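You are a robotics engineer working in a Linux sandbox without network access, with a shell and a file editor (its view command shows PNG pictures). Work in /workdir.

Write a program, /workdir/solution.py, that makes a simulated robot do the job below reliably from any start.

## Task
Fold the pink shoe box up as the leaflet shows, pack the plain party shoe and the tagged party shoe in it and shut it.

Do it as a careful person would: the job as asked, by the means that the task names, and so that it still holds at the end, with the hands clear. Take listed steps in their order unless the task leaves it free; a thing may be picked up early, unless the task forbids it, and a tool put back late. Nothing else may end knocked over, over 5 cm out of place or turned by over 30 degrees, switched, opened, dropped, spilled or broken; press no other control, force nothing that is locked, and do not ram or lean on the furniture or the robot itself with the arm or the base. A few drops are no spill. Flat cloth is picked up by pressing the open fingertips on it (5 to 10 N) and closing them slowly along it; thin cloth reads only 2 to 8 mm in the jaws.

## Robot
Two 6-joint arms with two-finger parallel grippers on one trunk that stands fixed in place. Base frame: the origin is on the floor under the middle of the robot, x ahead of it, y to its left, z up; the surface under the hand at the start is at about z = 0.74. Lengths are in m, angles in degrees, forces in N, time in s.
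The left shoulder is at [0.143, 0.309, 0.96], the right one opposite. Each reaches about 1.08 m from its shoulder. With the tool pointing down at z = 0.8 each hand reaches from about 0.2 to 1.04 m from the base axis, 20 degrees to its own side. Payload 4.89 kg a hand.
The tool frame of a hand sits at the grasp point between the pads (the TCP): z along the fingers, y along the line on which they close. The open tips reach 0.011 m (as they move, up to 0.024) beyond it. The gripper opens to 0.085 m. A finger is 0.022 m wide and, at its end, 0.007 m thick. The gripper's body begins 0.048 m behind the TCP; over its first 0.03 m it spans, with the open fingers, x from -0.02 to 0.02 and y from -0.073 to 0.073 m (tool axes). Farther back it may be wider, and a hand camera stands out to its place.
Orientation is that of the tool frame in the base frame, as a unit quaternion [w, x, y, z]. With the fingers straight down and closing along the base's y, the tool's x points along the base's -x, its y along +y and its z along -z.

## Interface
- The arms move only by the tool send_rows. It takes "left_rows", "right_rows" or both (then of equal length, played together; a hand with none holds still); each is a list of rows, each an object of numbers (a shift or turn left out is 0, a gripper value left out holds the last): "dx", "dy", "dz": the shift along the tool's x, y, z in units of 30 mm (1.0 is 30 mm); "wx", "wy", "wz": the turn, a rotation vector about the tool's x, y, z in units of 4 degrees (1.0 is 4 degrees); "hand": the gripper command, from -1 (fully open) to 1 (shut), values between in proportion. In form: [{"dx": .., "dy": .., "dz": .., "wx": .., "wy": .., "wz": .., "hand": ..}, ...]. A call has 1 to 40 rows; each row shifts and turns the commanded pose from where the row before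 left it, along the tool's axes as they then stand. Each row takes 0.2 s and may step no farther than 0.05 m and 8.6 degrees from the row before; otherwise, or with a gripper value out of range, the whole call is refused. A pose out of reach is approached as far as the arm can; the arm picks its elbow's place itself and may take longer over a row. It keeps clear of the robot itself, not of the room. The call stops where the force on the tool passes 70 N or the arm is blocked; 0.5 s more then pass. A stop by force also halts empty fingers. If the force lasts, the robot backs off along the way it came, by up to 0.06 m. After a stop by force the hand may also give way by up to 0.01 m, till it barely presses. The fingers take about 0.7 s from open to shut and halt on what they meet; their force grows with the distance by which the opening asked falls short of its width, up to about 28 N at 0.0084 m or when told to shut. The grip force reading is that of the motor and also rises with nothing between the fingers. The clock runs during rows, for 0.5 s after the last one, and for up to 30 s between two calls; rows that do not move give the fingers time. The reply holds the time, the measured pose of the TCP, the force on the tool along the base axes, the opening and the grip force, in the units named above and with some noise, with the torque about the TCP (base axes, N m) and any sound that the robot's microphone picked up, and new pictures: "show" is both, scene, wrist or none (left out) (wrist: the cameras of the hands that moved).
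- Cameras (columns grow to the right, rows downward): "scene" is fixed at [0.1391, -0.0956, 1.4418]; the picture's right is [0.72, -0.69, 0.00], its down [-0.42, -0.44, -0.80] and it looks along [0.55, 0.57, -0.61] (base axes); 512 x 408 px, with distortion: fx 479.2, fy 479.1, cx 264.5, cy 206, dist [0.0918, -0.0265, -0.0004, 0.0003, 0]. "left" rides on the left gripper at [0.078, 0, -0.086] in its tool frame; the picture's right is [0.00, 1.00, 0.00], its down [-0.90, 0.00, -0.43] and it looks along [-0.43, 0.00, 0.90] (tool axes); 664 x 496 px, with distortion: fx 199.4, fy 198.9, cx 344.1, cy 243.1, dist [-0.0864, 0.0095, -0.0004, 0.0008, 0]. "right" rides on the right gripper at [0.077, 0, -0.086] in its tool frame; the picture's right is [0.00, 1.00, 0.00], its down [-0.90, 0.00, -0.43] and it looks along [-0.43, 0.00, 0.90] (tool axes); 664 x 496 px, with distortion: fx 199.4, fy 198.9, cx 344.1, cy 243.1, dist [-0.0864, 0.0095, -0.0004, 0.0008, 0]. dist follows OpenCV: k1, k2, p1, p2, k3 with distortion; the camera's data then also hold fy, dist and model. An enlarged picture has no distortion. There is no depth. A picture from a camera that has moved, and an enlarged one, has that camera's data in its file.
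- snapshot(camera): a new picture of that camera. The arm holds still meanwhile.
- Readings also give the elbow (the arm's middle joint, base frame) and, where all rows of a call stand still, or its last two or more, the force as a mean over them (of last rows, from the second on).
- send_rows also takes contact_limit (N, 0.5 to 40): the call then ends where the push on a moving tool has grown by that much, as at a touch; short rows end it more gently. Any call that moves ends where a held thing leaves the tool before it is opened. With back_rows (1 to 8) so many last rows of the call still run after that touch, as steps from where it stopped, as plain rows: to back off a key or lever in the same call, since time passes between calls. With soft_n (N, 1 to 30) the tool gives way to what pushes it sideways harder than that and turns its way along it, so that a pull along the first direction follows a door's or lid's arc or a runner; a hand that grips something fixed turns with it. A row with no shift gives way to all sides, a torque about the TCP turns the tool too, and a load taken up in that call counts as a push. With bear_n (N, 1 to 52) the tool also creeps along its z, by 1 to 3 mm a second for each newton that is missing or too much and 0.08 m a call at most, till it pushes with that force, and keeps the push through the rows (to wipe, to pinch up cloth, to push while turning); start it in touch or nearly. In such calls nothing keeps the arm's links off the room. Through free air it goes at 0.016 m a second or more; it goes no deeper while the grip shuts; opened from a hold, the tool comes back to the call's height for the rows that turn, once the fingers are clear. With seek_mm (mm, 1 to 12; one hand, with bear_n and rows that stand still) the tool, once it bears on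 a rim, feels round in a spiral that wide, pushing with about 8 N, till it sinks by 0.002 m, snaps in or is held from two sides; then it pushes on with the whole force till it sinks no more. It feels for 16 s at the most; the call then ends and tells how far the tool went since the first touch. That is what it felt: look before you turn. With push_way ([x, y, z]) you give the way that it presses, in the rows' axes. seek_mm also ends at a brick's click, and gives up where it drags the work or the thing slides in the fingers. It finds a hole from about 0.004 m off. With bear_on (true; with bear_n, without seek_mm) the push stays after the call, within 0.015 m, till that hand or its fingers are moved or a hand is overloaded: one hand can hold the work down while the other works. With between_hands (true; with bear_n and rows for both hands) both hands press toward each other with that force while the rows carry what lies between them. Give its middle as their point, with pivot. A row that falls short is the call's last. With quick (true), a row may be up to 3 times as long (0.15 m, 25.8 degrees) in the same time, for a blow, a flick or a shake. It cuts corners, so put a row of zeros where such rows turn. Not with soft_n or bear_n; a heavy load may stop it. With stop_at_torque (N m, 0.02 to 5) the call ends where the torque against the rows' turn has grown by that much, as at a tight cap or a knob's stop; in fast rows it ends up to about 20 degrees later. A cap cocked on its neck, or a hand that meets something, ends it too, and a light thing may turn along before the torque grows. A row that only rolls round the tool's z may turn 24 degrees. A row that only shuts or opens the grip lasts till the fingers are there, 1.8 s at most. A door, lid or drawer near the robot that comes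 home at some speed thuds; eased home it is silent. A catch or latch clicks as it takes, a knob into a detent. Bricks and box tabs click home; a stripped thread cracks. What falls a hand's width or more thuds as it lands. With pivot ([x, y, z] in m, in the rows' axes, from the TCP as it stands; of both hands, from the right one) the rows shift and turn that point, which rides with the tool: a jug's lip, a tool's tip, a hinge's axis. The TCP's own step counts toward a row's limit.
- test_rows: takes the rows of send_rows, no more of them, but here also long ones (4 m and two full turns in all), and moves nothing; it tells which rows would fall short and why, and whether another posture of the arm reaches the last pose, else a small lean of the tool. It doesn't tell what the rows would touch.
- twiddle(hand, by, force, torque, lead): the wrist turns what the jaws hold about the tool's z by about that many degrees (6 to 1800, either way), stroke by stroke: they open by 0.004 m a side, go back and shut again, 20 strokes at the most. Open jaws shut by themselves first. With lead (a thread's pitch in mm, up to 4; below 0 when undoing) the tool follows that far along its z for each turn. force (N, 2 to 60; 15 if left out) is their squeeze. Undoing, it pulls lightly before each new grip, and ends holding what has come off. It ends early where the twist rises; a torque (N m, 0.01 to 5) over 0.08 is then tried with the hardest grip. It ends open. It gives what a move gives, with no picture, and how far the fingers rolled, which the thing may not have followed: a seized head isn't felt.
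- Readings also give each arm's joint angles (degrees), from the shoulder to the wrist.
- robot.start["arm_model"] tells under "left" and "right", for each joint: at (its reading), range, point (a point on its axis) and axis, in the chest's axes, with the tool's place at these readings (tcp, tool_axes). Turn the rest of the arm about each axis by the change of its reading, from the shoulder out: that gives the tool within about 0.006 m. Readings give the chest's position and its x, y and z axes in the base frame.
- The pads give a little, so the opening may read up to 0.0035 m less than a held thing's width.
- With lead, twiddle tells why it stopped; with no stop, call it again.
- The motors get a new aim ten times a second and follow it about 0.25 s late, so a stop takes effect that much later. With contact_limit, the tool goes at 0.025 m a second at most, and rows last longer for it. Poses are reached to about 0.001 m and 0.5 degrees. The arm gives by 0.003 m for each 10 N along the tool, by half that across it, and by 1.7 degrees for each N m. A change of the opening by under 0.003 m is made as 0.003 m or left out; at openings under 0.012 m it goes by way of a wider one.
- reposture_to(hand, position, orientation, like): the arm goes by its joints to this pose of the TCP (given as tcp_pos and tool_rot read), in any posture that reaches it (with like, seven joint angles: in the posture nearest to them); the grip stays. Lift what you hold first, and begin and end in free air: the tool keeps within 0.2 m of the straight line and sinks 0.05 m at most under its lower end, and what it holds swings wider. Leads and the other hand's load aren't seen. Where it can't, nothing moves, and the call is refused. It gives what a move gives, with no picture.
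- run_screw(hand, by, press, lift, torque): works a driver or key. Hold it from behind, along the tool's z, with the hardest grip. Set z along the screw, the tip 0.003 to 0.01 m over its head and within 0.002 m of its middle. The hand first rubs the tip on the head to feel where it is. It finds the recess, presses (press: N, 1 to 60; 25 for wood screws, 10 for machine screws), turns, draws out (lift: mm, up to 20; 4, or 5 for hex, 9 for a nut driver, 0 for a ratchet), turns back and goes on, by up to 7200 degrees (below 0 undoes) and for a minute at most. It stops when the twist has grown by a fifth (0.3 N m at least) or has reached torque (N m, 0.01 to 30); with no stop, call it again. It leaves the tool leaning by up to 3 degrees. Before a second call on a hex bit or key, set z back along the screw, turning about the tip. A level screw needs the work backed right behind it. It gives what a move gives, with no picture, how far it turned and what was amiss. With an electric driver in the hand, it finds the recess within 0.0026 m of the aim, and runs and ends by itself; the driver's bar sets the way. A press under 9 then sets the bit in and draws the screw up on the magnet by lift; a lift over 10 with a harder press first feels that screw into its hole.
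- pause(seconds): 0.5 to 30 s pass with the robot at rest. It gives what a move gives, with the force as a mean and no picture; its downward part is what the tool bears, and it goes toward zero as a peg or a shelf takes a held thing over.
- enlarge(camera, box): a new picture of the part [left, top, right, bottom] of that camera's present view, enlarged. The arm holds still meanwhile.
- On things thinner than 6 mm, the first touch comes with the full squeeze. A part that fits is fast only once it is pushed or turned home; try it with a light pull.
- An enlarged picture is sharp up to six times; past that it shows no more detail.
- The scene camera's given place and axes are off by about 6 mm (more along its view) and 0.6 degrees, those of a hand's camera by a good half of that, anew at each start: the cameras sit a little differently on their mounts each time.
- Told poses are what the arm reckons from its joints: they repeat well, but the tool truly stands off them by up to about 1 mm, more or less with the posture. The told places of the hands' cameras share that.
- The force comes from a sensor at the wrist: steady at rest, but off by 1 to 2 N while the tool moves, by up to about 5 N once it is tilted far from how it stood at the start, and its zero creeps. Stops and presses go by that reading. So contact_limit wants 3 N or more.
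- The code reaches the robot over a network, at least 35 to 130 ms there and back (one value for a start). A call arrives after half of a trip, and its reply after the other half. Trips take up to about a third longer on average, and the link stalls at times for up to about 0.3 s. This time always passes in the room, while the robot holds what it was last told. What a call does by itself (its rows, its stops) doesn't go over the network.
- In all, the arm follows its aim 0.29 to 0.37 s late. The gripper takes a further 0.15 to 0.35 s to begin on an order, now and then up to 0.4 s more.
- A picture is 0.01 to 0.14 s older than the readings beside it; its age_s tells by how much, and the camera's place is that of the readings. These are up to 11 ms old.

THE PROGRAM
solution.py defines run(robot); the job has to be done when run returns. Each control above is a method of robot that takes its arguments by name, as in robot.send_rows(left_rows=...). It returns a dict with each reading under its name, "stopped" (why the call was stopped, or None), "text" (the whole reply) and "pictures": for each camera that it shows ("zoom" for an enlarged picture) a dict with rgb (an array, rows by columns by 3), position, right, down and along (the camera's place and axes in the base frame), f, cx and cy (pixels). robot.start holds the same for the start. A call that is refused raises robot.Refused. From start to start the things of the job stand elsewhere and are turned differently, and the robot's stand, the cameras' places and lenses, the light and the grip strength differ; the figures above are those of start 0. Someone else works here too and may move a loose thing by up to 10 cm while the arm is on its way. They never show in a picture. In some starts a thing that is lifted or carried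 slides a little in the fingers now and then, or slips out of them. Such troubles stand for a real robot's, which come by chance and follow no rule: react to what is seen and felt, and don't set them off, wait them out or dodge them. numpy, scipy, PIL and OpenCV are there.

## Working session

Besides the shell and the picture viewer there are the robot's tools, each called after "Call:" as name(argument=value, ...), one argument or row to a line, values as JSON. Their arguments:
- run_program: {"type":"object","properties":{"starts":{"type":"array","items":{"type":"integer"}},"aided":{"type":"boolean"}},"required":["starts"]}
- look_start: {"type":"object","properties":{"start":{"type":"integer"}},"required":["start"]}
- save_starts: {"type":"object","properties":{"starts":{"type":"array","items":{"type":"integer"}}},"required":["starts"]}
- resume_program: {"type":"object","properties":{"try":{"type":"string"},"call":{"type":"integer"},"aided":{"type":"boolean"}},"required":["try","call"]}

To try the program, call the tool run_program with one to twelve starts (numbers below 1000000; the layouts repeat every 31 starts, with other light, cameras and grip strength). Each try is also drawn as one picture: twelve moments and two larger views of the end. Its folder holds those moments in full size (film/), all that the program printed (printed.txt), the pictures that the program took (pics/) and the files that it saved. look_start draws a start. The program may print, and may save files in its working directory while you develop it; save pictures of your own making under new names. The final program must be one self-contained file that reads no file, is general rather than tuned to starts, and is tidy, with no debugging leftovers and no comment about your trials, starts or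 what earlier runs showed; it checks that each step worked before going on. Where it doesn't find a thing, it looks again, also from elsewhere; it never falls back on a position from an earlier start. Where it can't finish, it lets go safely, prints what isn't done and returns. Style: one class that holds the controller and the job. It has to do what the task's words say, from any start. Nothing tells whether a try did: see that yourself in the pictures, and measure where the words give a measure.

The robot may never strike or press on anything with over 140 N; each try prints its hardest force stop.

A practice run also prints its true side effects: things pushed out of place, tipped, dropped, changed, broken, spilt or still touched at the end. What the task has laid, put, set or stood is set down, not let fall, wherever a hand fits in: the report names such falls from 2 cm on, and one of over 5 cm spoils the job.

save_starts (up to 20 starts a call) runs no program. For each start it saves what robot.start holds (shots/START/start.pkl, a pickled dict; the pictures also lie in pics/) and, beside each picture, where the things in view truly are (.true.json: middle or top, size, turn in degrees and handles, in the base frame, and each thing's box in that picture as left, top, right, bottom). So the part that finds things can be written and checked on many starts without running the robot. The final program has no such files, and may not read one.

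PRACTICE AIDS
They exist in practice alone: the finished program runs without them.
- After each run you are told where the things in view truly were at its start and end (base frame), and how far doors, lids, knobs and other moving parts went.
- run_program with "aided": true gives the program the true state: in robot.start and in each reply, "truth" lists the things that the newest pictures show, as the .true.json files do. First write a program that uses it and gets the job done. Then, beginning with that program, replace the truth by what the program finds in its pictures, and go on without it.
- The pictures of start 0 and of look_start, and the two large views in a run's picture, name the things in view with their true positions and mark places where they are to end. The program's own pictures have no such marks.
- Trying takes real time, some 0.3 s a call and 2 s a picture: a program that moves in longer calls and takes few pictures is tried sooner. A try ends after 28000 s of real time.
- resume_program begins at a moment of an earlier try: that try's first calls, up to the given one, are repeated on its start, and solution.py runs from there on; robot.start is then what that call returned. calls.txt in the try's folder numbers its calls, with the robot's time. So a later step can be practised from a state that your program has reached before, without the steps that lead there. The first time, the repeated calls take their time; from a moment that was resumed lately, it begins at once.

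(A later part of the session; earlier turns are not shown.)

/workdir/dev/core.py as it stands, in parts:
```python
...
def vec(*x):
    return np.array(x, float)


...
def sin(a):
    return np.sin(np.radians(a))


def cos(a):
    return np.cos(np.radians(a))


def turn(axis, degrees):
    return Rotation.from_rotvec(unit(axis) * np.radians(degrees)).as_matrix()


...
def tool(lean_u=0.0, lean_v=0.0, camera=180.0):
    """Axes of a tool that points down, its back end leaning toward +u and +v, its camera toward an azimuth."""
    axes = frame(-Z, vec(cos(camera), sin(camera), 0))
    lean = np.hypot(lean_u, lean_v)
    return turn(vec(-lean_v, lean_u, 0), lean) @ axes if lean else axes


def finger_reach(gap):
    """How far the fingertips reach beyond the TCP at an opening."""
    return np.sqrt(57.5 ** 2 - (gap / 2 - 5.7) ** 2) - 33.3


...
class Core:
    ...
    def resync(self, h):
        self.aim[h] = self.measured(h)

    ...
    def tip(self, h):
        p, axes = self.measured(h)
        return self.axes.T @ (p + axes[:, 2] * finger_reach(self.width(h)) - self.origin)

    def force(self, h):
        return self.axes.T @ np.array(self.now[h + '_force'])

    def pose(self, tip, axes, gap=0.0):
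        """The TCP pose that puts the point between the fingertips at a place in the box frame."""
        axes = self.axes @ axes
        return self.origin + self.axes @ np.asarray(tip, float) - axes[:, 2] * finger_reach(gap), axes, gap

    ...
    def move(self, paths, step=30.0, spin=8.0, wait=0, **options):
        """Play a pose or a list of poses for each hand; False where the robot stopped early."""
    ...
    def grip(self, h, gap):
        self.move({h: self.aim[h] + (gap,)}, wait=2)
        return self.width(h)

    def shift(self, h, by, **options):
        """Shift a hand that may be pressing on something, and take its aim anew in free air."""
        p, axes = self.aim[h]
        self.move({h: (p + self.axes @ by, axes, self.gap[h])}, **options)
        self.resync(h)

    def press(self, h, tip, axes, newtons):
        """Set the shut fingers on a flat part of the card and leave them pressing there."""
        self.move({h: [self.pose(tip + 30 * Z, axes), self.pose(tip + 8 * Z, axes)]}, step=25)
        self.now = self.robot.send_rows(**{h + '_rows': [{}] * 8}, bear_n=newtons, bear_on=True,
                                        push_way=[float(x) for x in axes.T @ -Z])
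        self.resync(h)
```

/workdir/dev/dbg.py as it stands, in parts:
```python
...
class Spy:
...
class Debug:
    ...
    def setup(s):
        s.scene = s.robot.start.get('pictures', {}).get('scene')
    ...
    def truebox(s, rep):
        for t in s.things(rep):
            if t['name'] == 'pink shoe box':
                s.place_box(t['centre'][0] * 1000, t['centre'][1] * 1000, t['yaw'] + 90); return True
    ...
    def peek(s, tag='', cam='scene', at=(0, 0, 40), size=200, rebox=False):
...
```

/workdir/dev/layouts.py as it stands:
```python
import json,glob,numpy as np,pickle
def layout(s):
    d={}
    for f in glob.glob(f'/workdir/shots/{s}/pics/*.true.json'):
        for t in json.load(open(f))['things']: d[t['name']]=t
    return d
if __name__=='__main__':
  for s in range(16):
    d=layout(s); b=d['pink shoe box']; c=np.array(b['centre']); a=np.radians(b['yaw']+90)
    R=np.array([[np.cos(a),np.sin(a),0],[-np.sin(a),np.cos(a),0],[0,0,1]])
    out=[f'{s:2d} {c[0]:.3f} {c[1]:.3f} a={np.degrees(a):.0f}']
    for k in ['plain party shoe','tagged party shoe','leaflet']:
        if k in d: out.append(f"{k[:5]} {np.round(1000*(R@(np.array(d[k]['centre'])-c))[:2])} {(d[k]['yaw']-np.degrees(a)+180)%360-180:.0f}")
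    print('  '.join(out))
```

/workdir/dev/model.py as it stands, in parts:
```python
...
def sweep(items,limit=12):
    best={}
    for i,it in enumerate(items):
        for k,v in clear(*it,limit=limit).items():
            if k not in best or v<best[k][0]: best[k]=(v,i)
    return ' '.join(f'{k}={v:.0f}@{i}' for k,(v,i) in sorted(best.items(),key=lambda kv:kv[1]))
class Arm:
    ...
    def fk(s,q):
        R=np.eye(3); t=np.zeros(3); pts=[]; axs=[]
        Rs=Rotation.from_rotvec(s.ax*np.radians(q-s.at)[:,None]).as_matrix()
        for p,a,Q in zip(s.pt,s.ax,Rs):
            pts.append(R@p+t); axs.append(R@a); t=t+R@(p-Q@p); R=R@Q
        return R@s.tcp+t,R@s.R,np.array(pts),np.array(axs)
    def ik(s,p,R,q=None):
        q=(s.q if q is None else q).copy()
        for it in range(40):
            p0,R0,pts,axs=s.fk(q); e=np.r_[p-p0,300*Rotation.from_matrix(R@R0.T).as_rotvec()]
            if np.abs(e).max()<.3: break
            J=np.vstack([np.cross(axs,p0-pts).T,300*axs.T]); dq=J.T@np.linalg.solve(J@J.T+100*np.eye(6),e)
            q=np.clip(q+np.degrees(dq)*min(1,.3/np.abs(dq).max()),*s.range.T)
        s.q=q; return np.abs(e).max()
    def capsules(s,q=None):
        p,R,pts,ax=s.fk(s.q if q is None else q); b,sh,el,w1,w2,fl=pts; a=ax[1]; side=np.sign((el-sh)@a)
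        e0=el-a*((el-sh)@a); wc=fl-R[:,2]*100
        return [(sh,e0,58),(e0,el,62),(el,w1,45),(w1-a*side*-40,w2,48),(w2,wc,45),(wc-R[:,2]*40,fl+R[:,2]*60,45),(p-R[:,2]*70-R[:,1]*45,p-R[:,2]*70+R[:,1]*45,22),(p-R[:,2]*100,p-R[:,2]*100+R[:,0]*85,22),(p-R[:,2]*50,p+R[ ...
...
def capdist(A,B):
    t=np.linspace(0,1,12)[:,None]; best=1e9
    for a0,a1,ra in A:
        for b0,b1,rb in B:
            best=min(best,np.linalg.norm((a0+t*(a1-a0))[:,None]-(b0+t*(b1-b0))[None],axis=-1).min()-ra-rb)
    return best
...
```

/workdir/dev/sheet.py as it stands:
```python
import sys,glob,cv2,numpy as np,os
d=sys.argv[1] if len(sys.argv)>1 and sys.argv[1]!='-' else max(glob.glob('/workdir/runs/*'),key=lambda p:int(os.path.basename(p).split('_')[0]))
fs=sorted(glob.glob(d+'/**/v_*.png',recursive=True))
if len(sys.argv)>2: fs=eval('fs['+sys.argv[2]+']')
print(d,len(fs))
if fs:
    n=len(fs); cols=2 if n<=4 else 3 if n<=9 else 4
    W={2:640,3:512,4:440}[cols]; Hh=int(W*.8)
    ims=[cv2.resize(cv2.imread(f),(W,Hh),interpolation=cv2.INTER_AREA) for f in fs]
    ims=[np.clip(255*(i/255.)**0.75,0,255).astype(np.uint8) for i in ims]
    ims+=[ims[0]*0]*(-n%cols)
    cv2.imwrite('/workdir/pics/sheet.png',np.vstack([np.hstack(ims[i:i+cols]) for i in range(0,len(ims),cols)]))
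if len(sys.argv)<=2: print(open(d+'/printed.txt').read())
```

View /workdir/pics/sheet.png

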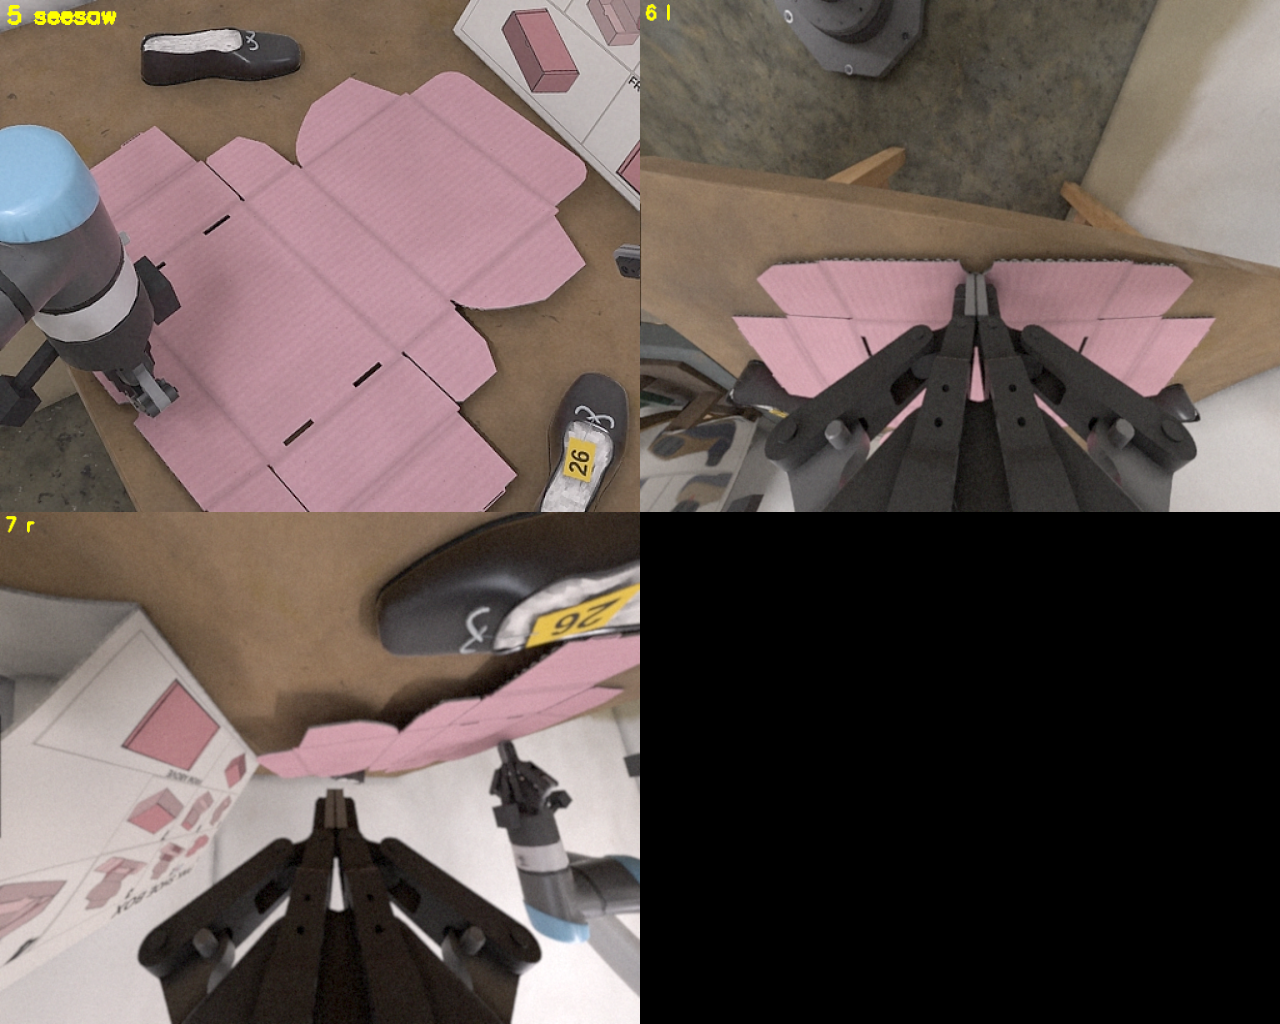

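```bash
cd /workdir; cat > /tmp/a.py <<'EOF'
import sys; sys.path.insert(0,'/workdir/dev')
from model import *
from layouts import layout
def world(c,a,tip,R,gap=0):
    B=turn(Z,a); R=B@R; return c+B@vec(*tip)-R[:,2]*finger_reach(gap),R
def follow(arm,poses,n=6):
    p0,R0=arm.fk(arm.q)[:2]; worst=0
    for p,R in poses:
        rv=Rotation.from_matrix(R0.T@R).as_rotvec()
        for t in np.linspace(0,1,n+1)[1:]: worst=max(worst,arm.ik(p0+(p-p0)*t,R0@Rotation.from_rotvec(rv*t).as_matrix()))
        p0,R0=p,R
    return worst
if __name__=='__main__':
  for cam in (90,135):
    RW=tool(0,-52,cam)
    print(cam,sweep([(vec(69+150*cos(a)+7*sin(a),-128,150*sin(a)-7*cos(a)),RW,0,dict(BW=a)) for a in range(25,110,20)],25))
    for s in range(16):
        b=layout(s)['pink shoe box']; c=vec(*b['centre'][:2],.74)*1000; a=b['yaw']+90
        R=Arm('right'); L=Arm('left')
        e=follow(R,[world(c,a,(60,-100,150),tool(0,-30,180)),world(c,a,(215,-190,65),RW)]); q=R.q.copy(); low=min(min(x[2],y[2])-r for x,y,r in R.capsules()[:5])-740
        e=max(e,follow(R,[world(c,a,(69+150*cos(t),-128,150*sin(t)),RW) for t in (30,70,110)]))
        e2=follow(L,[world(c,a,(-20,-20,3),tool(-20,0,180))])
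        print(s,f'err {e:.0f} {e2:.0f} low {low:.0f} arms {capdist(R.capsules(),L.capsules()):.0f}',q,R.q)
  for u,l in((-20,20),(-30,25),(-30,30)):
    for bw in (100,105,110): print(u,l,bw,sweep([(vec(u,-20,6),tool(-l,0,180),0,dict(BW=bw,L=9,FW=48))],30))
EOF
cp /tmp/a.py dev/chk.py; python3 /tmp/a.py
```

```text
90 finger+:RLW=0@0 finger-:RLW=0@0 link:RLW=5@3 finger+:L=24@0 finger-:L=24@0
0 err 0 0 low 134 arms 77 [ 26.4  76.3  34.5 138.6  44.2 126.4] [ 37.1  54.7  69.4 160.5  49.9 138.8]
1 err 0 0 low 162 arms 77 [-20.3  47.4  86.9 131.5  38.1  86.3] [-14.1  24.2 118.5 147.7  38.2  96.3]
2 err 0 0 low 158 arms 78 [-28.6  34.1 124.8 171.9  39.2 106.5] [-11.6  18.1 142.5 191.2  45.6 130.1]
3 err 46 0 low 107 arms 77 [-11.3  45.4 156.4 249.6  66.7 160.2] [ 30.1  25.7 138.1 215.3  98.8 175. ]
4 err 0 0 low 162 arms 77 [-27.6  31.3 127.  164.   38.3  97.1] [-12.8  12.6 147.5 183.   41.9 119.4]
5 err 26 0 low 105 arms 77 [ -1.4  40.1 137.3 226.3  69.5 163. ] [ 28.1  31.7 123.4 207.   92.5 175. ]
6 err 0 0 low 111 arms 77 [ -8.8  39.5 133.5 217.   59.1 152. ] [ 20.2  30.  127.3 208.7  80.8 172.6]
7 err 0 0 low 120 arms 78 [-17.1  38.3 131.5 207.4  51.  140.6] [ 10.3  27.5 132.2 208.8  70.1 163.5]
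8 err 0 0 low 162 arms 77 [-20.   44.5  98.3 152.9  38.8 102.9] [ -9.1  26.  122.9 171.5  41.9 119.1]
9 err 0 0 low 135 arms 78 [-35.7  34.  138.9 199.8  43.7 125. ] [ -7.6  21.7 144.8 211.5  60.6 153.8]
10 err 0 0 low 145 arms 78 [-18.8  39.  116.6 176.4  41.2 116.7] [ -1.4  24.6 132.3 192.9  49.6 138.3]
11 err 0 0 low 162 arms 77 [-24.9  31.1 124.7 157.3  38.   91.8] [-12.5  10.2 147.4 174.3  40.  111.3]
12 err 17 0 low 108 arms 77 [-11.2  39.7 145.3 231.3  63.1 156.5] [ 23.5  27.7 133.1 212.8  89.6 175. ]
13 err 0 0 low 120 arms 78 [-22.3  36.9 141.2 215.5  50.9 140.4] [  9.9  25.1 139.  214.1  73.6 166.6]
14 err 0 0 low 112 arms 77 [ -5.4  41.  125.4 209.7  58.  150.6] [ 20.4  32.2 121.9 204.9  77.1 169.6]
15 err 0 0 low 147 arms 78 [-13.8  39.8 113.9 173.4  40.9 115.3] [  2.7  25.  130.7 190.4  48.5 136.1]
135 finger+:RLW=0@0 finger-:RLW=0@0 link:RLW=5@2 finger+:L=24@1
0 err 0 0 low 134 arms 77 [ 26.4  76.3  34.5 138.7  44.2  81.4] [ 37.1  54.7  69.4 160.6  49.9  93.8]
1 err 0 0 low 162 arms 77 [-20.3  47.4  86.9 131.5  38.1  41.3] [-14.1  24.2 118.6 147.8  38.2  51.3]
2 err 0 0 low 158 arms 78 [-28.6  34.1 124.8 172.   39.2  61.5] [-11.6  18.2 142.5 191.3  45.6  85.1]
3 err 0 0 low 106 arms 77 [-11.3  45.4 156.4 249.7  66.7 115.2] [ 30.1  25.7 138.1 215.3  98.8 141.8]
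4 err 0 0 low 162 arms 77 [-27.6  31.3 127.  164.   38.2  52.1] [-12.8  12.7 147.5 183.1  41.9  74.4]
5 err 0 0 low 105 arms 77 [ -1.4  40.2 137.3 226.3  69.5 118. ] [ 28.1  31.7 123.4 207.1  92.5 136.9]
6 err 0 0 low 111 arms 77 [ -8.8  39.5 133.5 217.1  59.1 107. ] [ 20.2  30.  127.3 208.7  80.8 127.6]
7 err 0 0 low 120 arms 78 [-17.1  38.3 131.5 207.5  51.   95.7] [ 10.3  27.5 132.2 208.9  70.1 118.5]
8 err 0 0 low 162 arms 77 [-20.   44.5  98.3 152.9  38.7  57.9] [ -9.1  26.  123.  171.5  41.8  74.1]
9 err 0 0 low 135 arms 78 [-35.7  34.  138.9 199.8  43.7  80. ] [ -7.6  21.7 144.8 211.5  60.6 108.8]
10 err 0 0 low 145 arms 78 [-18.8  39.  116.6 176.4  41.2  71.7] [ -1.4  24.6 132.3 193.   49.6  93.3]
11 err 0 0 low 162 arms 77 [-24.9  31.2 124.7 157.4  38.   46.8] [-12.5  10.2 147.4 174.3  40.   66.3]
12 err 0 0 low 108 arms 77 [-11.2  39.8 145.3 231.4  63.  111.5] [ 23.5  27.8 133.1 212.8  89.6 134.6]
13 err 0 0 low 120 arms 78 [-22.3  37.  141.2 215.6  50.8  95.4] [  9.9  25.1 139.  214.2  73.6 121.6]
14 err 0 0 low 112 arms 77 [ -5.4  41.  125.4 209.8  58.  105.6] [ 20.4  32.2 121.9 205.   77.1 124.6]
15 err 0 0 low 147 arms 78 [-13.8  39.8 113.9 173.4  40.8  70.3] [  2.6  25.  130.7 190.4  48.5  91.1]
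-20 20 100 finger+:base=0@0 finger-:base=0@0 finger+:table=2@0 finger-:table=2@0
-20 20 105 finger+:base=0@0 finger-:base=0@0 finger+:table=2@0 finger-:table=2@0 plug:L=15@0 plug:T=17@0
-20 20 110 finger+:base=0@0 finger-:base=0@0 plug:L=0@0 finger+:table=2@0 finger-:table=2@0 plug:T=7@0 wrist:T=9@0 wrist:L=20@0 body:T=21@0 body:L=22@0
-30 25 100 finger+:base=0@0 finger-:base=0@0 finger+:table=1@0 finger-:table=1@0 link:FW=24@0 finger+:FW=25@0 finger-:FW=25@0 body:FW=30@0
-30 25 105 finger+:base=0@0 finger-:base=0@0 finger+:table=1@0 finger-:table=1@0 link:FW=24@0 finger+:FW=25@0 finger-:FW=25@0 body:FW=30@0
-30 25 110 finger+:base=0@0 finger-:base=0@0 finger+:table=1@0 finger-:table=1@0 plug:T=20@0 plug:L=21@0 link:FW=24@0 finger+:FW=25@0 finger-:FW=25@0 body:FW=30@0
-30 30 100 finger+:base=0@0 finger-:base=0@0 finger+:table=0@0 finger-:table=0@0 link:FW=20@0 body:FW=22@0 finger+:FW=24@0 finger-:FW=24@0 link:base=28@0
-30 30 105 finger+:base=0@0 finger-:base=0@0 finger+:table=0@0 finger-:table=0@0 link:FW=20@0 body:FW=22@0 finger+:FW=24@0 finger-:FW=24@0 link:base=28@0
-30 30 110 finger+:base=0@0 finger-:base=0@0 finger+:table=0@0 finger-:table=0@0 link:FW=20@0 body:FW=22@0 finger+:FW=24@0 finger-:FW=24@0 link:base=28@0
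```

```bash
cd /workdir; cat > dev/steps.py <<'EOF'


class Steps(Core):
    def against(self, point, normal, axes):
        """The pose in which the shut fingertips touch the card, whose middle plane holds the point, from the normal's side."""
        stand = 1.3 + 11 * abs(normal @ axes[:, 0]) + 5.5 * abs(normal @ axes[:, 1])
        return self.pose(point + stand * normal, axes)

    def push_arc(self, hinge, out, up, radius, angles, axes):
        """Poses that push a flap, which lies along out and folds toward up, through the angles."""
        return [self.against(hinge + radius * (cos(a) * out + sin(a) * up), sin(a) * out - cos(a) * up, axes)
                for a in angles]

    def pick_up_edge(self, h, hinge, out, length, axes, newtons, angle):
        """Lift the free edge of a flat flap by the friction of an upright finger that is pushed against it."""
        def at(r, z):
            return self.pose(hinge + (r + 11) * out + z * Z, axes)
        self.move({h: [at(length + 9, 40), at(length + 9, 7)]}, step=25)
        rest = self.force(h)
        self.move({h: at(length + 9, -4)}, step=2, contact_limit=3)
        low = self.tip(h)[2] - 0.5
        reach = length - newtons / 4
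        for _ in range(4):
            self.move({h: at(reach, low)}, step=2, wait=2)
            push = (self.force(h) - rest) @ out
            if push > newtons - 1.5:
                break
            reach -= min(4, (newtons - push) / 3)
        centre = (self.tip(h) - hinge) @ out - 11 - length
        radius = reach - centre
        self.move({h: [at(centre + radius * cos(a), low + radius * sin(a)) for a in np.linspace(0, angle, 22)[1:]]}, wait=1)
        lifted = (self.force(h) - rest) @ (cos(angle) * out + sin(angle) * Z)
        print('lifted', lifted, 'centre', centre)
        self.move({h: at(length + 14, length * sin(angle) * 0.8)}, step=8)
        self.resync(h)

    def raise_front(self):
        self.move({'left': self.pose((-152, -30, 70), tool(0.5, 0, 180)), 'right': self.pose((40, -30, 70), tool(0, -30))})
        self.press('right', vec(40, -30, 2.6), tool(0, -30), 45)
        self.pick_up_edge('left', vec(-69, -30, 0), -U, 63, tool(0.5, 0, 180), 18, 48)
        self.peek('edge')
        axes = tool(-35, 0, 270)
        self.move({'left': [self.pose((-155, -30, 30), axes), self.pose((-145, -30, 7), axes)]})
        self.move({'left': self.push_arc(vec(-69, -30, 1.3), -U, Z, 48, range(35, 96, 10), axes)}, step=7)
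        self.peek('pushed')
        self.move({'left': self.push_arc(vec(-69, -30, 1.3), -U, Z, 55, (70, 50), axes) + [self.pose((-140, -30, 70), axes)]}, step=12)
        self.shift('right', 70 * Z)
        self.resync('left')

    def raise_lid(self):
        down, side = tool(-10, 0, 180), tool(0, -52, 120)
        edge = [self.pose(vec(-69 - 60 * cos(a), -35, 6 + 63 * sin(a)), down) for a in (55, 45, 30, 15, 0)]
        self.move({'left': [self.pose((-104, -35, 80), down)] * 2,
                   'right': [self.pose((80, -100, 130), tool(0, -35, 150)), self.pose((205, -190, 110), side)]})
        self.move({'left': edge}, step=7, wait=1)
        rep = self.peek('seesaw', at=(80, 0, 40), size=280)
        self.move({'right': [self.pose((205, -185, 50), side), self.pose((205, -126, 50), side)]}, step=20)
        self.move({'left': edge[::-1] + [self.pose((-100, -30, 80), down)]}, step=10)
        self.peek('rests', at=(80, 0, 40), size=280)
        self.press('left', vec(-25, -30, 2.6), tool(-25, 0, 180), 35)
        self.peek('held', at=(80, 0, 40), size=280, rebox=True)
        hinge = vec(69, -126, 1.3)
        self.move({'right': self.push_arc(hinge, U, Z, 147, range(30, 111, 10), side)}, step=15, wait=1)
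        self.peek('up', at=(80, 0, 80), size=280)
        self.move({'right': self.push_arc(hinge, U, Z, 147, range(100, 49, -10), side)}, step=20)
        self.shift('right', -70 * V + 30 * Z)
        self.shift('left', 70 * Z)
        self.peek('free', at=(80, 0, 80), size=280, rebox=True)
EOF
cat > dev/mk.sh <<'EOF'
#!/bin/sh
cd /workdir; cat dev/core.py dev/steps.py dev/dbg.py > solution.py
cat >> solution.py <<EOT
class J(Debug, Steps): pass
def run(robot):
    d = J(Spy(robot)); d.setup(); d.truebox(robot.start) or d.peek('start', rebox=True)
    $1
EOT
EOF
dev/mk.sh "d.raise_front(); d.peek('a',rebox=True); d.raise_lid()"
```

```text
(no output)
```

Call:
run_program(
  starts=[10],
  aided=true,
)

```text
start 10: the program ran to its end; ended at 63 s after 31 calls; force stops 0; side effects: none; picture: runs/015_start10/film.png
truly, at the start (base frame, m): pink shoe box middle [0.659, -0.012, 0.741], turned -126.0 degrees; plain party shoe middle [0.974, 0.12, 0.76], turned -64.0 degrees; pink shoe box inside top [0.663, -0.014, 0.743], turned -126.0 degrees; tagged party shoe middle [0.6, -0.288, 0.76], turned -12.0 degrees; pink shoe box left front ear middle [0.657, 0.157, 0.741], turned to -0.0 degrees (shut 90.0, open 0.0); pink shoe box right back ear middle [0.661, -0.18, 0.741], turned to 0.0 degrees (shut 90.0, open 0.0); pink shoe box right lid wing middle [0.753, -0.227, 0.741], turned to 0.0 degrees (shut 90.0, open 0.0); pink shoe box left inner wall middle [0.781, 0.159, 0.741], turned to 0.0 degrees (shut 90.0, open 0.0); pink shoe box left wall top middle [0.761, 0.131, 0.741], turned to 0.0 degrees (shut 90.0, open 0.0); pink shoe box right inner wall middle [0.538, -0.182, 0.741], turned to 0.0 degrees (shut 90.0, open 0.0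); pink shoe box right wall top middle [0.558, -0.154, 0.741], turned to 0.0 degrees (shut 90.0, open 0.0); pink shoe box left outer wall middle [0.741, 0.102, 0.741], turned to 0.0 degrees (shut 90.0, open 0.0); pink shoe box right outer wall middle [0.578, -0.126, 0.741], turned to 0.0 degrees (shut 90.0, open 0.0); pink shoe box front wall middle [0.578, 0.047, 0.741], turned to 0.0 degrees (shut 90.0, open 0.0); pink shoe box back wall middle [0.741, -0.07, 0.741], turned to -0.0 degrees (shut 90.0, open 0.0); pink shoe box lid middle [0.822, -0.128, 0.741], turned to -0.0 degrees (shut 90.0, open 0.0)
truly, at the end (base frame, m): pink shoe box middle [0.668, -0.016, 0.742], turned -125.0 degrees; plain party shoe middle [0.974, 0.12, 0.76], turned -64.0 degrees; pink shoe box inside top [0.671, -0.018, 0.743], turned -125.0 degrees; tagged party shoe middle [0.6, -0.288, 0.76], turned -12.0 degrees; pink shoe box front wall middle [0.588, 0.04, 0.754], turned to 23.4 degrees (shut 90.0, open 0.0); pink shoe box right front ear middle [0.511, -0.073, 0.753], turned to 0.0 degrees (shut 90.0, open 0.0); pink shoe box right outer wall middle [0.588, -0.131, 0.742], turned to 0.0 degrees (shut 90.0, open 0.0); pink shoe box back wall middle [0.751, -0.073, 0.742], turned to -0.0 degrees (shut 90.0, open 0.0); pink shoe box right wall top middle [0.569, -0.16, 0.742], turned to -0.0 degrees (shut 90.0, open 0.0); pink shoe box right lid wing middle [0.765, -0.23, 0.742], turned to 0.0 degrees (shut 90.0, open 0.0); pink shoe box right back ear middle [0.672, -0.184, 0.742], turned to 0.0 degrees (shut 90.0, open 0.0); pink shoe box left front ear middle [0.666, 0.151, 0.753], turned to -0.0 degrees (shut 90.0, open 0.0); pink shoe box left outer wall middle [0.748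, 0.099, 0.742], turned to 0.0 degrees (shut 90.0, open 0.0); pink shoe box right inner wall middle [0.549, -0.188, 0.742], turned to -0.0 degrees (shut 90.0, open 0.0); pink shoe box left wall top middle [0.768, 0.128, 0.742], turned to -0.0 degrees (shut 90.0, open 0.0); pink shoe box left back ear middle [0.827, 0.039, 0.742], turned to 0.0 degrees (shut 90.0, open 0.0)
truly, parts that move: pink shoe box left front ear turns from 90 (shut) to 0 (open) degrees: -0 at the start, -0 to -0 on the way, -0 at the end; pink shoe box right back ear turns from 90 (shut) to 0 (open) degrees: 0 at the start, 0 to 0 on the way, 0 at the end; pink shoe box right lid wing turns from 90 (shut) to 0 (open) degrees: 0 at the start, 0 to 0 on the way, 0 at the end; pink shoe box left inner wall turns from 90 (shut) to 0 (open) degrees: 0 at the start, 0 to 0 on the way, 0 at the end; pink shoe box left wall top turns from 90 (shut) to 0 (open) degrees: 0 at the start, 0 to 0 on the way, -0 at the end; pink shoe box right inner wall turns from 90 (shut) to 0 (open) degrees: 0 at the start, 0 to 0 on the way, -0 at the end; pink shoe box right wall top turns from 90 (shut) to 0 (open) degrees: 0 at the start, 0 to 0 on the way, -0 at the end; pink shoe box left outer wall turns from 90 (shut) to 0 (open) degrees: 0 at the start, 0 to 0 on the way, 0 at the end
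[1] |l [-151.8 -30. 70.2] F[0.1 0.5 0.2] w0.0 |r [ 39.9 -29.6 70.2] F[-0. -0.6 -0.5] w0.0
[2] |r [ 40. -29.8 10.8] F[-0.1 -0.8 -0.1] w0.0
[3] pressed |r [ 40.2 -29.7 3.2] F[-6.3 -8.2 44.8] w0.0
[4] |l [-152.1 -30.1 7.6] F[-0.2 -0.1 0.1] w0.0
[5] |l [-151.9 -29.7 -0. ] F[-0.3 -0.7 1.7] w0.0 STOP stopped in row 6 (left hand): the force on the tool changed by as much as was asked; the c
[6] |l [-142.2 -29.7 -0. ] F[-12.9 0.5 7.1] w0.0 err[-3.5 0.3 0.5]
[7] |l [-142. -29.7 -0. ] F[-17. 0.1 8.5] w0.0 err[-5.1 0.3 0.5]
[8] |l [-122.6 -29.5 44.8] F[-16.2 1.3 9.5] w0.0 err[-4.7 0.5 2.4]
lifted 17.704785630814055 centre -1.0047358432477722
[9] |l [-157. -30. 36.5] F[ 0.6 -0.2 0.1] w0.0
   TRUTH edge  box [1.6 1.2 1. ] a1.0 t0 BW=0 FW=18 L=-0 LBE=0 LFE=-0 LOW=0 RBE=0 RFE=0 RIW=-0 RLW=0 ROW=0 RWT=-0
[11] |l [-145.3 -30.3 6.8] F[-0.3 1. 0.5] w0.0
[12] |l [-70.5 -29.1 54.2] F[-4.5 2.1 9.4] w0.0 err[-0.3 0.8 4.5]
   TRUTH pushed  box [3. 1. 1.] a1.0 t0 BW=0 FW=90 L=-0 LBE=0 LFE=-0 LOW=0 RBE=0 RFE=0 RIW=-0 RLW=0 ROW=0 RWT=-0
[14] |l [-140.5 -29.7 69.8] F[-0. 0.7 -0.1] w0.0
[15] |r [ 40.3 -28.3 50.5] F[ 1. -0.7 -0.8] w0.0 err[ 0.1 1.8 -22.4]
   TRUTH a  box [2.4 1.8 1. ] a1.0 t0 BW=0 FW=44 L=-0 LBE=0 LFE=-0 LOW=0 RBE=0 RFE=0 RIW=-0 RLW=0 ROW=0 RWT=-0
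[17] |l [-104.8 -35.2 81.1] F[-0.1 0.7 0.2] w0.0 |r [ 204.9 -189.2 110.5] F[ 0.3 -1.4 -0.9] w0.0
[18] |l [-129.9 -36. 7.7] F[-0.4 0.4 2.4] w0.0 err[-0.8 -0.8 1.7]
   TRUTH seesaw  box [ 6.4 -0.4  7. ] a0.0 t4 BW=-1 FW=10 L=-0 LFE=-0 LOW=0 RBE=0 RFE=0 RIW=-0 RLW=0 ROW=0 RWT=-0 TF=-0
[20] |r [ 205.1 -124.9 50.2] F[ 0.9 -1.3 -0.4] w0.0
[21] |l [-101. -30.4 81.8] F[-0.1 0.5 -0.2] w0.0 err[-0.9 -0.2 1.8]
   TRUTH rests  box [7.2 0.2 2. ] a0.0 t0 BW=-0 FW=23 L=0 LFE=-0 LOW=0 RBE=0 RFE=0 RIW=-0 RLW=0 ROW=0 RWT=-0 TF=-0
[23] |l [-25.5 -30.8 12.7] F[0.1 0.7 0.4] w0.0 err[-0.5 -0.7 2.1]
[24] pressed |l [-25.3 -30.6 7.1] F[-8. 0.4 34.9] w0.0
   TRUTH held  box [7.2 0.2 1. ] a0.0 t0 BW=-0 FW=23 L=0 LFE=-0 LOW=0 RBE=0 RFE=0 RIW=-0 RLW=0 ROW=0 RWT=-0 TF=-0
[26] |r [ 27.4 -125.1 142.8] F[ 0.6 -0.8 -0.4] w0.0
   TRUTH up  box [0. 0. 1.] a0.0 t0 BW=-0 FW=23 LBE=0 LFE=-0 LOW=0 LWT=-0 RBE=0 RFE=0 RIW=-0 RLW=0 ROW=0 RWT=-0
[28] |r [ 174.1 -124.9 106.2] F[ 0.2 -1.3 -0.6] w0.0
[29] |r [ 173.7 -195.4 136.4] F[ 1.1 -0.7 -1.6] w0.0
[30] |l [-32.1 -30.5 59.4] F[0.1 0.9 0. ] w0.0 err[ 0.6 0.3 -17.5]
   TRUTH free  box [0. 0. 2.] a0.0 t0 BW=-0 FW=23 LBE=0 LFE=-0 LOW=0 LWT=-0 RBE=0 RFE=0 RIW=-0 RLW=0 ROW=0 RWT=-0
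```

```bash
cd /workdir; python3 dev/sheet.py - :
```

```text
/workdir/runs/015_start10 8
```

View /workdir/pics/sheet.png

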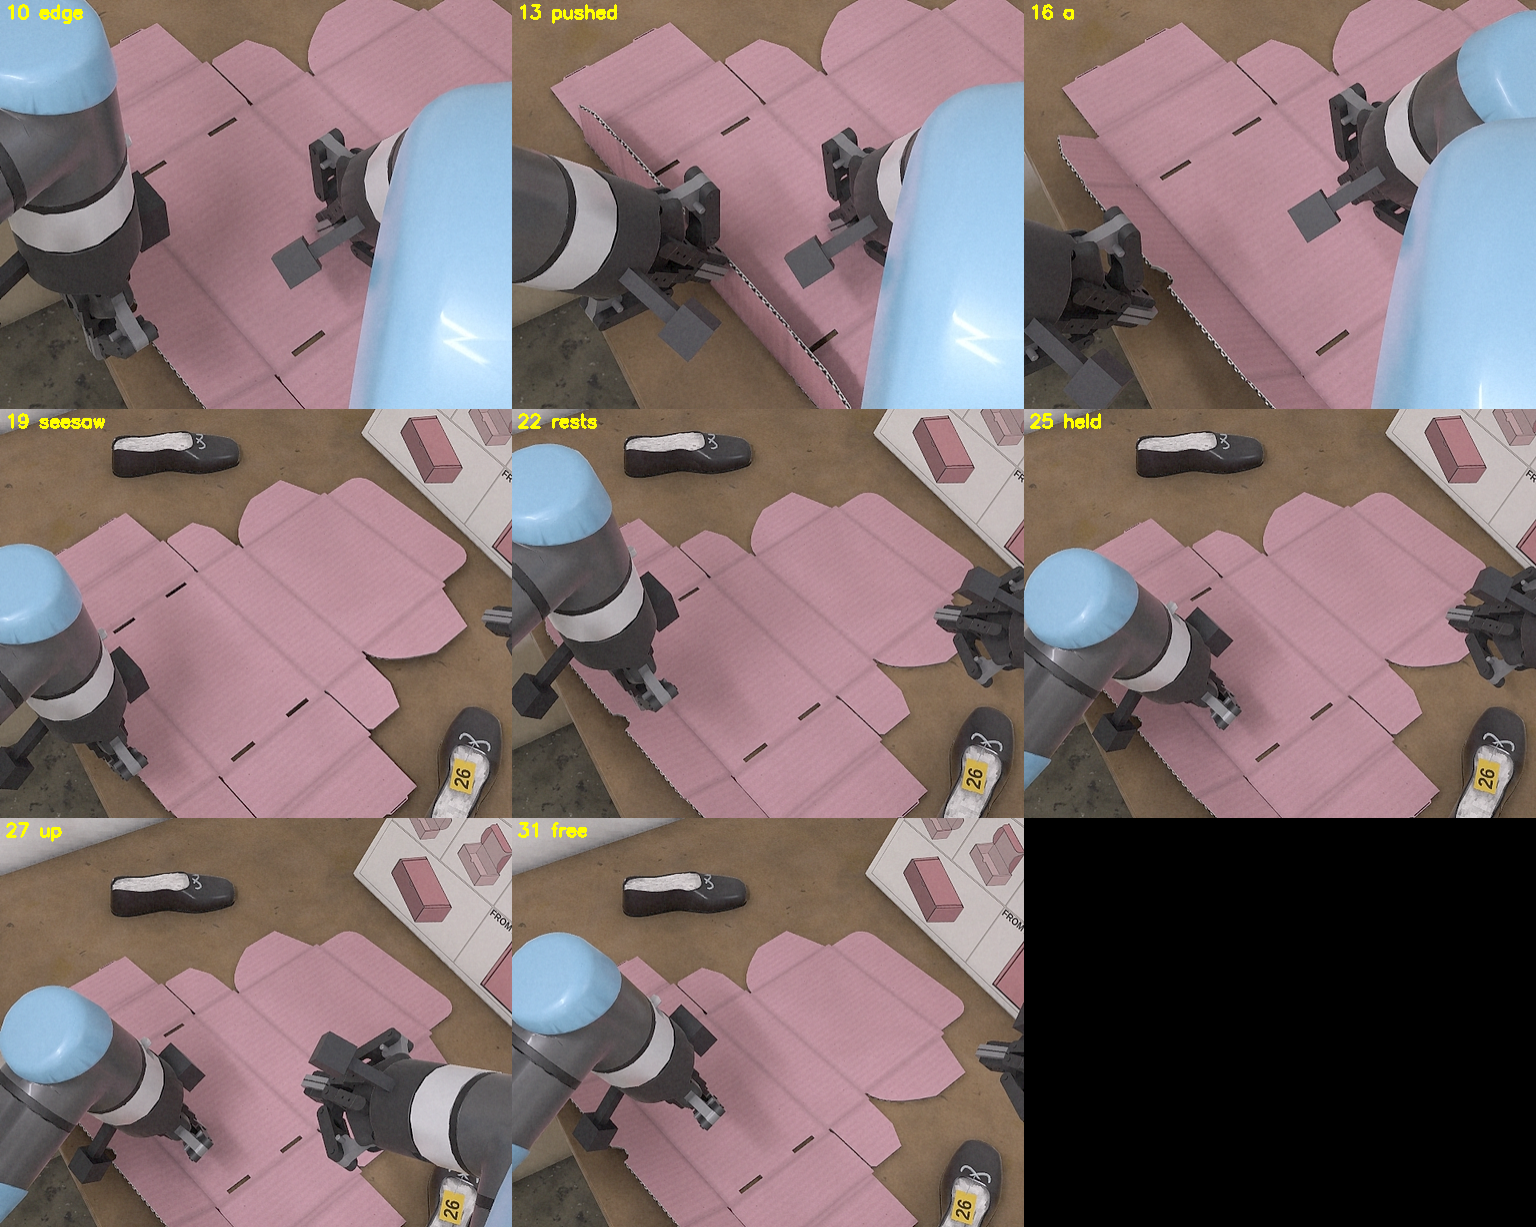

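```bash
cd /workdir; python3 - <<'EOF'
s=open('dev/steps.py').read()
i=s.index('    def raise_front')
s=s[:i]+'''    def raise_front(self):
        self.move({'left': self.pose((-152, -30, 70), tool(0.5, 0, 180)), 'right': self.pose((40, -30, 70), tool(0, -30))})
        self.press('right', vec(40, -30, 2.6), tool(0, -30), 45)
        self.pick_up_edge('left', vec(-69, -30, 0), -U, 63, tool(0.5, 0, 180), 18, 48)
        self.finish_front()

    def finish_front(self):
        axes, hinge = tool(-35, 0, 270), vec(-68, 30, 1.3)
        self.move({'left': [self.pose((-155, 30, 30), axes), self.pose((-145, 30, 7), axes)]})
        self.move({'left': self.push_arc(hinge, -U, Z, 48, [35], axes) + self.push_arc(hinge, -U, Z, 50, range(50, 141, 10), axes)}, step=7, wait=1)
        self.peek('pushed')
        self.move({'left': self.push_arc(hinge, -U, Z, 52, (120, 100, 80), axes) + [self.pose((-95, 30, 90), axes)]}, step=12)
        self.shift('right', 100 * Z)
        self.resync('left')

    def raise_lid(self):
        down, side = tool(0, 0, 270), tool(0, -58, 120)
        self.move({'left': [self.pose((-70, 35, 90), down, 35)] * 2,
                   'right': [self.pose((80, -100, 150), tool(0, -35, 150)), self.pose((205, -195, 130), side)]})
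        self.move({'left': self.pose((-70, 35, 33), down, 35)})
        self.grip('left', 0)
        pivot = vec(0, 238, 0)
        roll = [self.pose(pivot + turn(U, -a) @ (vec(-70, 35, 33) - pivot), turn(U, -a) @ down) for a in (0, 6, 12, 17)]
        self.move({'left': roll}, step=8, wait=1)
        self.peek('rolled', at=(80, 0, 40), size=280)
        self.move({'right': [self.pose((205, -190, 62), side), self.pose((205, -120, 62), side)]}, step=20)
        self.move({'left': roll[::-1]}, step=8)
        self.grip('left', 35)
        self.move({'left': self.pose((-70, 35, 100), down, 35)})
        self.peek('rests', at=(80, 0, 40), size=280)
        self.move({'left': self.pose((-15, -20, 100), tool(-20, 0, 180))})
        self.press('left', vec(-15, -20, 2.6), tool(-20, 0, 180), 35)
        self.peek('held', at=(80, 0, 40), size=280, rebox=True)
        hinge = vec(69, -124, 1.3)
        self.move({'right': self.push_arc(hinge, U, Z, 147, range(30, 111, 10), side)}, step=15, wait=1)
        self.peek('up', at=(80, 0, 80), size=280)
        self.move({'right': self.push_arc(hinge, U, Z, 147, range(100, 49, -10), side)}, step=20)
        self.shift('right', -70 * V + 30 * Z)
        self.shift('left', 110 * Z)
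        self.peek('free', at=(80, 0, 80), size=280, rebox=True)
'''
open('dev/steps.py','w').write(s)
EOF
dev/mk.sh "d.place_box(659,-12,-36); d.finish_front(); d.peek('a',rebox=True); d.raise_lid()"
```

```text
(no output)
```

Call:
resume_program(
  try="015_start10",
  call=10,
  aided=true,
)

```text
start 10: the program ran to its end; ended at 69 s after 27 calls; force stops 1, the hardest at 70 N; side effects: none; picture: runs/016_start10/film.png
truly, at the start (base frame, m): pink shoe box middle [0.659, -0.012, 0.741], turned -126.0 degrees; plain party shoe middle [0.974, 0.12, 0.76], turned -64.0 degrees; pink shoe box inside top [0.663, -0.014, 0.743], turned -126.0 degrees; tagged party shoe middle [0.6, -0.288, 0.76], turned -12.0 degrees; pink shoe box left front ear middle [0.657, 0.157, 0.741], turned to -0.0 degrees (shut 90.0, open 0.0); pink shoe box right back ear middle [0.661, -0.18, 0.741], turned to 0.0 degrees (shut 90.0, open 0.0); pink shoe box right lid wing middle [0.753, -0.227, 0.741], turned to 0.0 degrees (shut 90.0, open 0.0); pink shoe box left inner wall middle [0.781, 0.159, 0.741], turned to 0.0 degrees (shut 90.0, open 0.0); pink shoe box left wall top middle [0.761, 0.131, 0.741], turned to 0.0 degrees (shut 90.0, open 0.0); pink shoe box right inner wall middle [0.538, -0.182, 0.741], turned to 0.0 degrees (shut 90.0, open 0.0); pink shoe box right wall top middle [0.558, -0.154, 0.741], turned to 0.0 degrees (shut 90.0, open 0.0); pink shoe box left outer wall middle [0.741, 0.102, 0.741], turned to 0.0 degrees (shut 90.0, open 0.0); pink shoe box right outer wall middle [0.578, -0.126, 0.741], turned to 0.0 degrees (shut 90.0, open 0.0); pink shoe box front wall middle [0.578, 0.047, 0.741], turned to 0.0 degrees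 (shut 90.0, open 0.0); pink shoe box back wall middle [0.741, -0.07, 0.741], turned to -0.0 degrees (shut 90.0, open 0.0); pink shoe box lid middle [0.822, -0.128, 0.741], turned to -0.0 degrees (shut 90.0, open 0.0)
truly, at the end (base frame, m): pink shoe box middle [0.668, -0.016, 0.741], turned -126.0 degrees; plain party shoe middle [0.974, 0.12, 0.76], turned -64.0 degrees; pink shoe box inside top [0.671, -0.018, 0.743], turned -126.0 degrees; tagged party shoe middle [0.6, -0.288, 0.76], turned -12.0 degrees; pink shoe box front wall middle [0.588, 0.042, 0.752], turned to 19.3 degrees (shut 90.0, open 0.0); pink shoe box right outer wall middle [0.585, -0.129, 0.742], turned to 0.1 degrees (shut 90.0, open 0.0); pink shoe box right lid wing middle [0.758, -0.233, 0.742], turned to 0.1 degrees (shut 90.0, open 0.0); pink shoe box back wall middle [0.749, -0.076, 0.742], turned to 0.0 degrees (shut 90.0, open 0.0); pink shoe box right front ear middle [0.508, -0.068, 0.751], turned to 0.0 degrees (shut 90.0, open 0.0); pink shoe box right back ear middle [0.667, -0.185, 0.742], turned to 0.3 degrees (shut 90.0, open 0.0); pink shoe box right wall top middle [0.564, -0.157, 0.742], turned to -0.1 degrees (shut 90.0, open 0.0); pink shoe box left outer wall middle [0.751, 0.097, 0.742], turned to 0.0 degrees (shut 90.0, open 0.0); pink shoe box left front ear middle [0.67, 0.151, 0.751], turned to -0.0 degrees (shut 90.0, open 0.0); pink shoe box right inner wall middle [0.544, -0.184, 0.742], turned to -0.0 degrees (shut 90.0, open 0.0); pink shoe box left wall top middle [0.772, 0.125, 0.742], turned to -0.0 degrees (shut 90.0, open 0.0); pink shoe box left back ear middle [0.828, 0.034, 0.742], turned to 0.2 degrees (shut 90.0, open 0.0)
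truly, parts that move: pink shoe box left front ear turns from 90 (shut) to 0 (open) degrees: -0 at the start, -0 to -0 on the way, -0 at the end; pink shoe box right back ear turns from 90 (shut) to 0 (open) degrees: 0 at the start, 0 to 0.3 on the way, 0.3 at the end; pink shoe box right lid wing turns from 90 (shut) to 0 (open) degrees: 0 at the start, 0 to 0.1 on the way, 0.1 at the end; pink shoe box left inner wall turns from 90 (shut) to 0 (open) degrees: 0 at the start, 0 to 0 on the way, -0 at the end; pink shoe box left wall top turns from 90 (shut) to 0 (open) degrees: 0 at the start, 0 to 0 on the way, -0 at the end; pink shoe box right inner wall turns from 90 (shut) to 0 (open) degrees: 0 at the start, 0 to 0 on the way, -0 at the end; pink shoe box right wall top turns from 90 (shut) to 0 (open) degrees: 0 at the start, -0.1 to 0 on the way, -0.1 at the end; pink shoe box left outer wall turns from 90 (shut) to 0 (open) degrees: 0 at the start, 0 to 0.4 on the way, 0 at the end
[1] |l [-145.2 30.1 7. ] F[-0.4 1.1 0.6] w0.0
[2] |l [-123.8 31.2 20.7] F[-2.1 0.7 0.9] w0.0 STOP stopped in row 7 (right hand): the force on the tool passed its limit at 70 N (the reading
   TRUTH pushed  box [7.4 1.7 1. ] a0.0 t0 BW=-0 FW=21 L=0 LBE=0 LFE=-0 LOW=0 RBE=0 RFE=0 RIW=-0 RLW=0 ROW=0 RWT=-0
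[5] |l [-95.2 30.1 90.2] F[0. 1. 0.3] w0.0
[6] |r [ 43.4 -29.2 102.2] F[-0.1 -0.5 -1.1] w0.0 err[ 1.4 -0. -0.7]
   TRUTH a  box [8.8 1.5 1. ] a0.0 t0 BW=0 FW=19 L=-0 LFE=-0 LOW=0 LWT=-0 RBE=0 RFE=0 RIW=-0 RLW=0 ROW=0 RWT=-0
[8] |l [-70.7 34.4 91.3] F[ 0.2 0.5 -0.2] w35.6 err[-0.7 -0.5 1.2] |r [ 205.4 -194.5 128.8] F[ 0.7 -1.3 -1.5] w0.0 err[ 0.6 0.4 -1.4]
[9] |l [-70.9 34.6 33.7] F[0.4 0.2 0.4] w35.6
[10] |l [-71. 34.6 32.6] F[0.4 0.3 0.4] w0.0
[11] |l [-70.9 53.4 91.8] F[ 0.3 0.6 -0.3] w0.0
   TRUTH rolled  box [0. 0. 1.] a0.0 t0 BW=0 FW=19 LBE=0 LFE=-0 LIW=-0 LOW=0 LWT=-0 RBE=0 RFE=0 RIW=-0 RLW=0 ROW=0
[13] |r [ 205.2 -119.1 61.7] F[ 0.5 -1.6 -1.6] w0.0
[14] |l [-70.8 34.8 34.2] F[0. 0.3 0.2] w0.0
[15] |l [-70.9 35. 35.1] F[-0.2 0.1 0.3] w34.9
[16] |l [-71.3 34.7 100.5] F[ 0.1 0.4 -0.3] w34.9 err[-1.4 -0.2 0.5]
   TRUTH rests  box [0. 0. 1.] a0.0 t0 BW=0 FW=19 L=-0 LFE=-0 LOW=0 LWT=-0 RBE=0 RFE=0 RLW=0 ROW=0 RWT=-0 TF=0
[18] |l [-15.8 -20.1 100.7] F[-0.3 1.4 0.1] w0.0
[19] |l [-15.6 -20.3 11.9] F[-0.3 0.6 0.4] w0.0 err[-0.7 -0.3 1.2]
[20] pressed |l [-15.6 -20.3 6. ] F[-8. 0.1 34.2] w0.0
   TRUTH held  box [0.8 0.6 1. ] a0.0 t0 BW=-0 FW=19 L=-0 LFE=-0 LOW=0 RBE=0 RFE=0 RIW=-0 RLW=0 ROW=0 RWT=-0 TF=0
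[22] |r [ 27.6 -124.8 142.5] F[ 0.8 -1.3 -1.3] w0.0
   TRUTH up  box [0. 0. 1.] a0.0 t0 BW=0 FW=19 L=-0 LBE=0 LFE=-0 LOW=0 LWT=-0 RBE=0 RFE=0 RIW=-0 ROW=0 RWT=-0
[24] |r [ 172.8 -123.6 104.9] F[ 0.4 -0.9 -1.9] w0.0
[25] |r [ 173.7 -193.7 134.3] F[ 1. -1. -1.4] w0.0 err[ 0.5 0.3 -1.4]
[26] |l [-16.7 -20.6 100. ] F[-0.5 0.6 -0.1] w0.0 err[ -0.2 0.4 -16. ]
   TRUTH free  box [0. 0. 1.] a0.0 t0 BW=0 FW=19 LBE=0 LFE=-0 LOW=0 LWT=-0 RBE=0 RFE=0 RIW=-0 RLW=0 ROW=0 RWT=-0
```

```bash
cd /workdir; python3 dev/sheet.py - :
```

```text
/workdir/runs/016_start10 7
```

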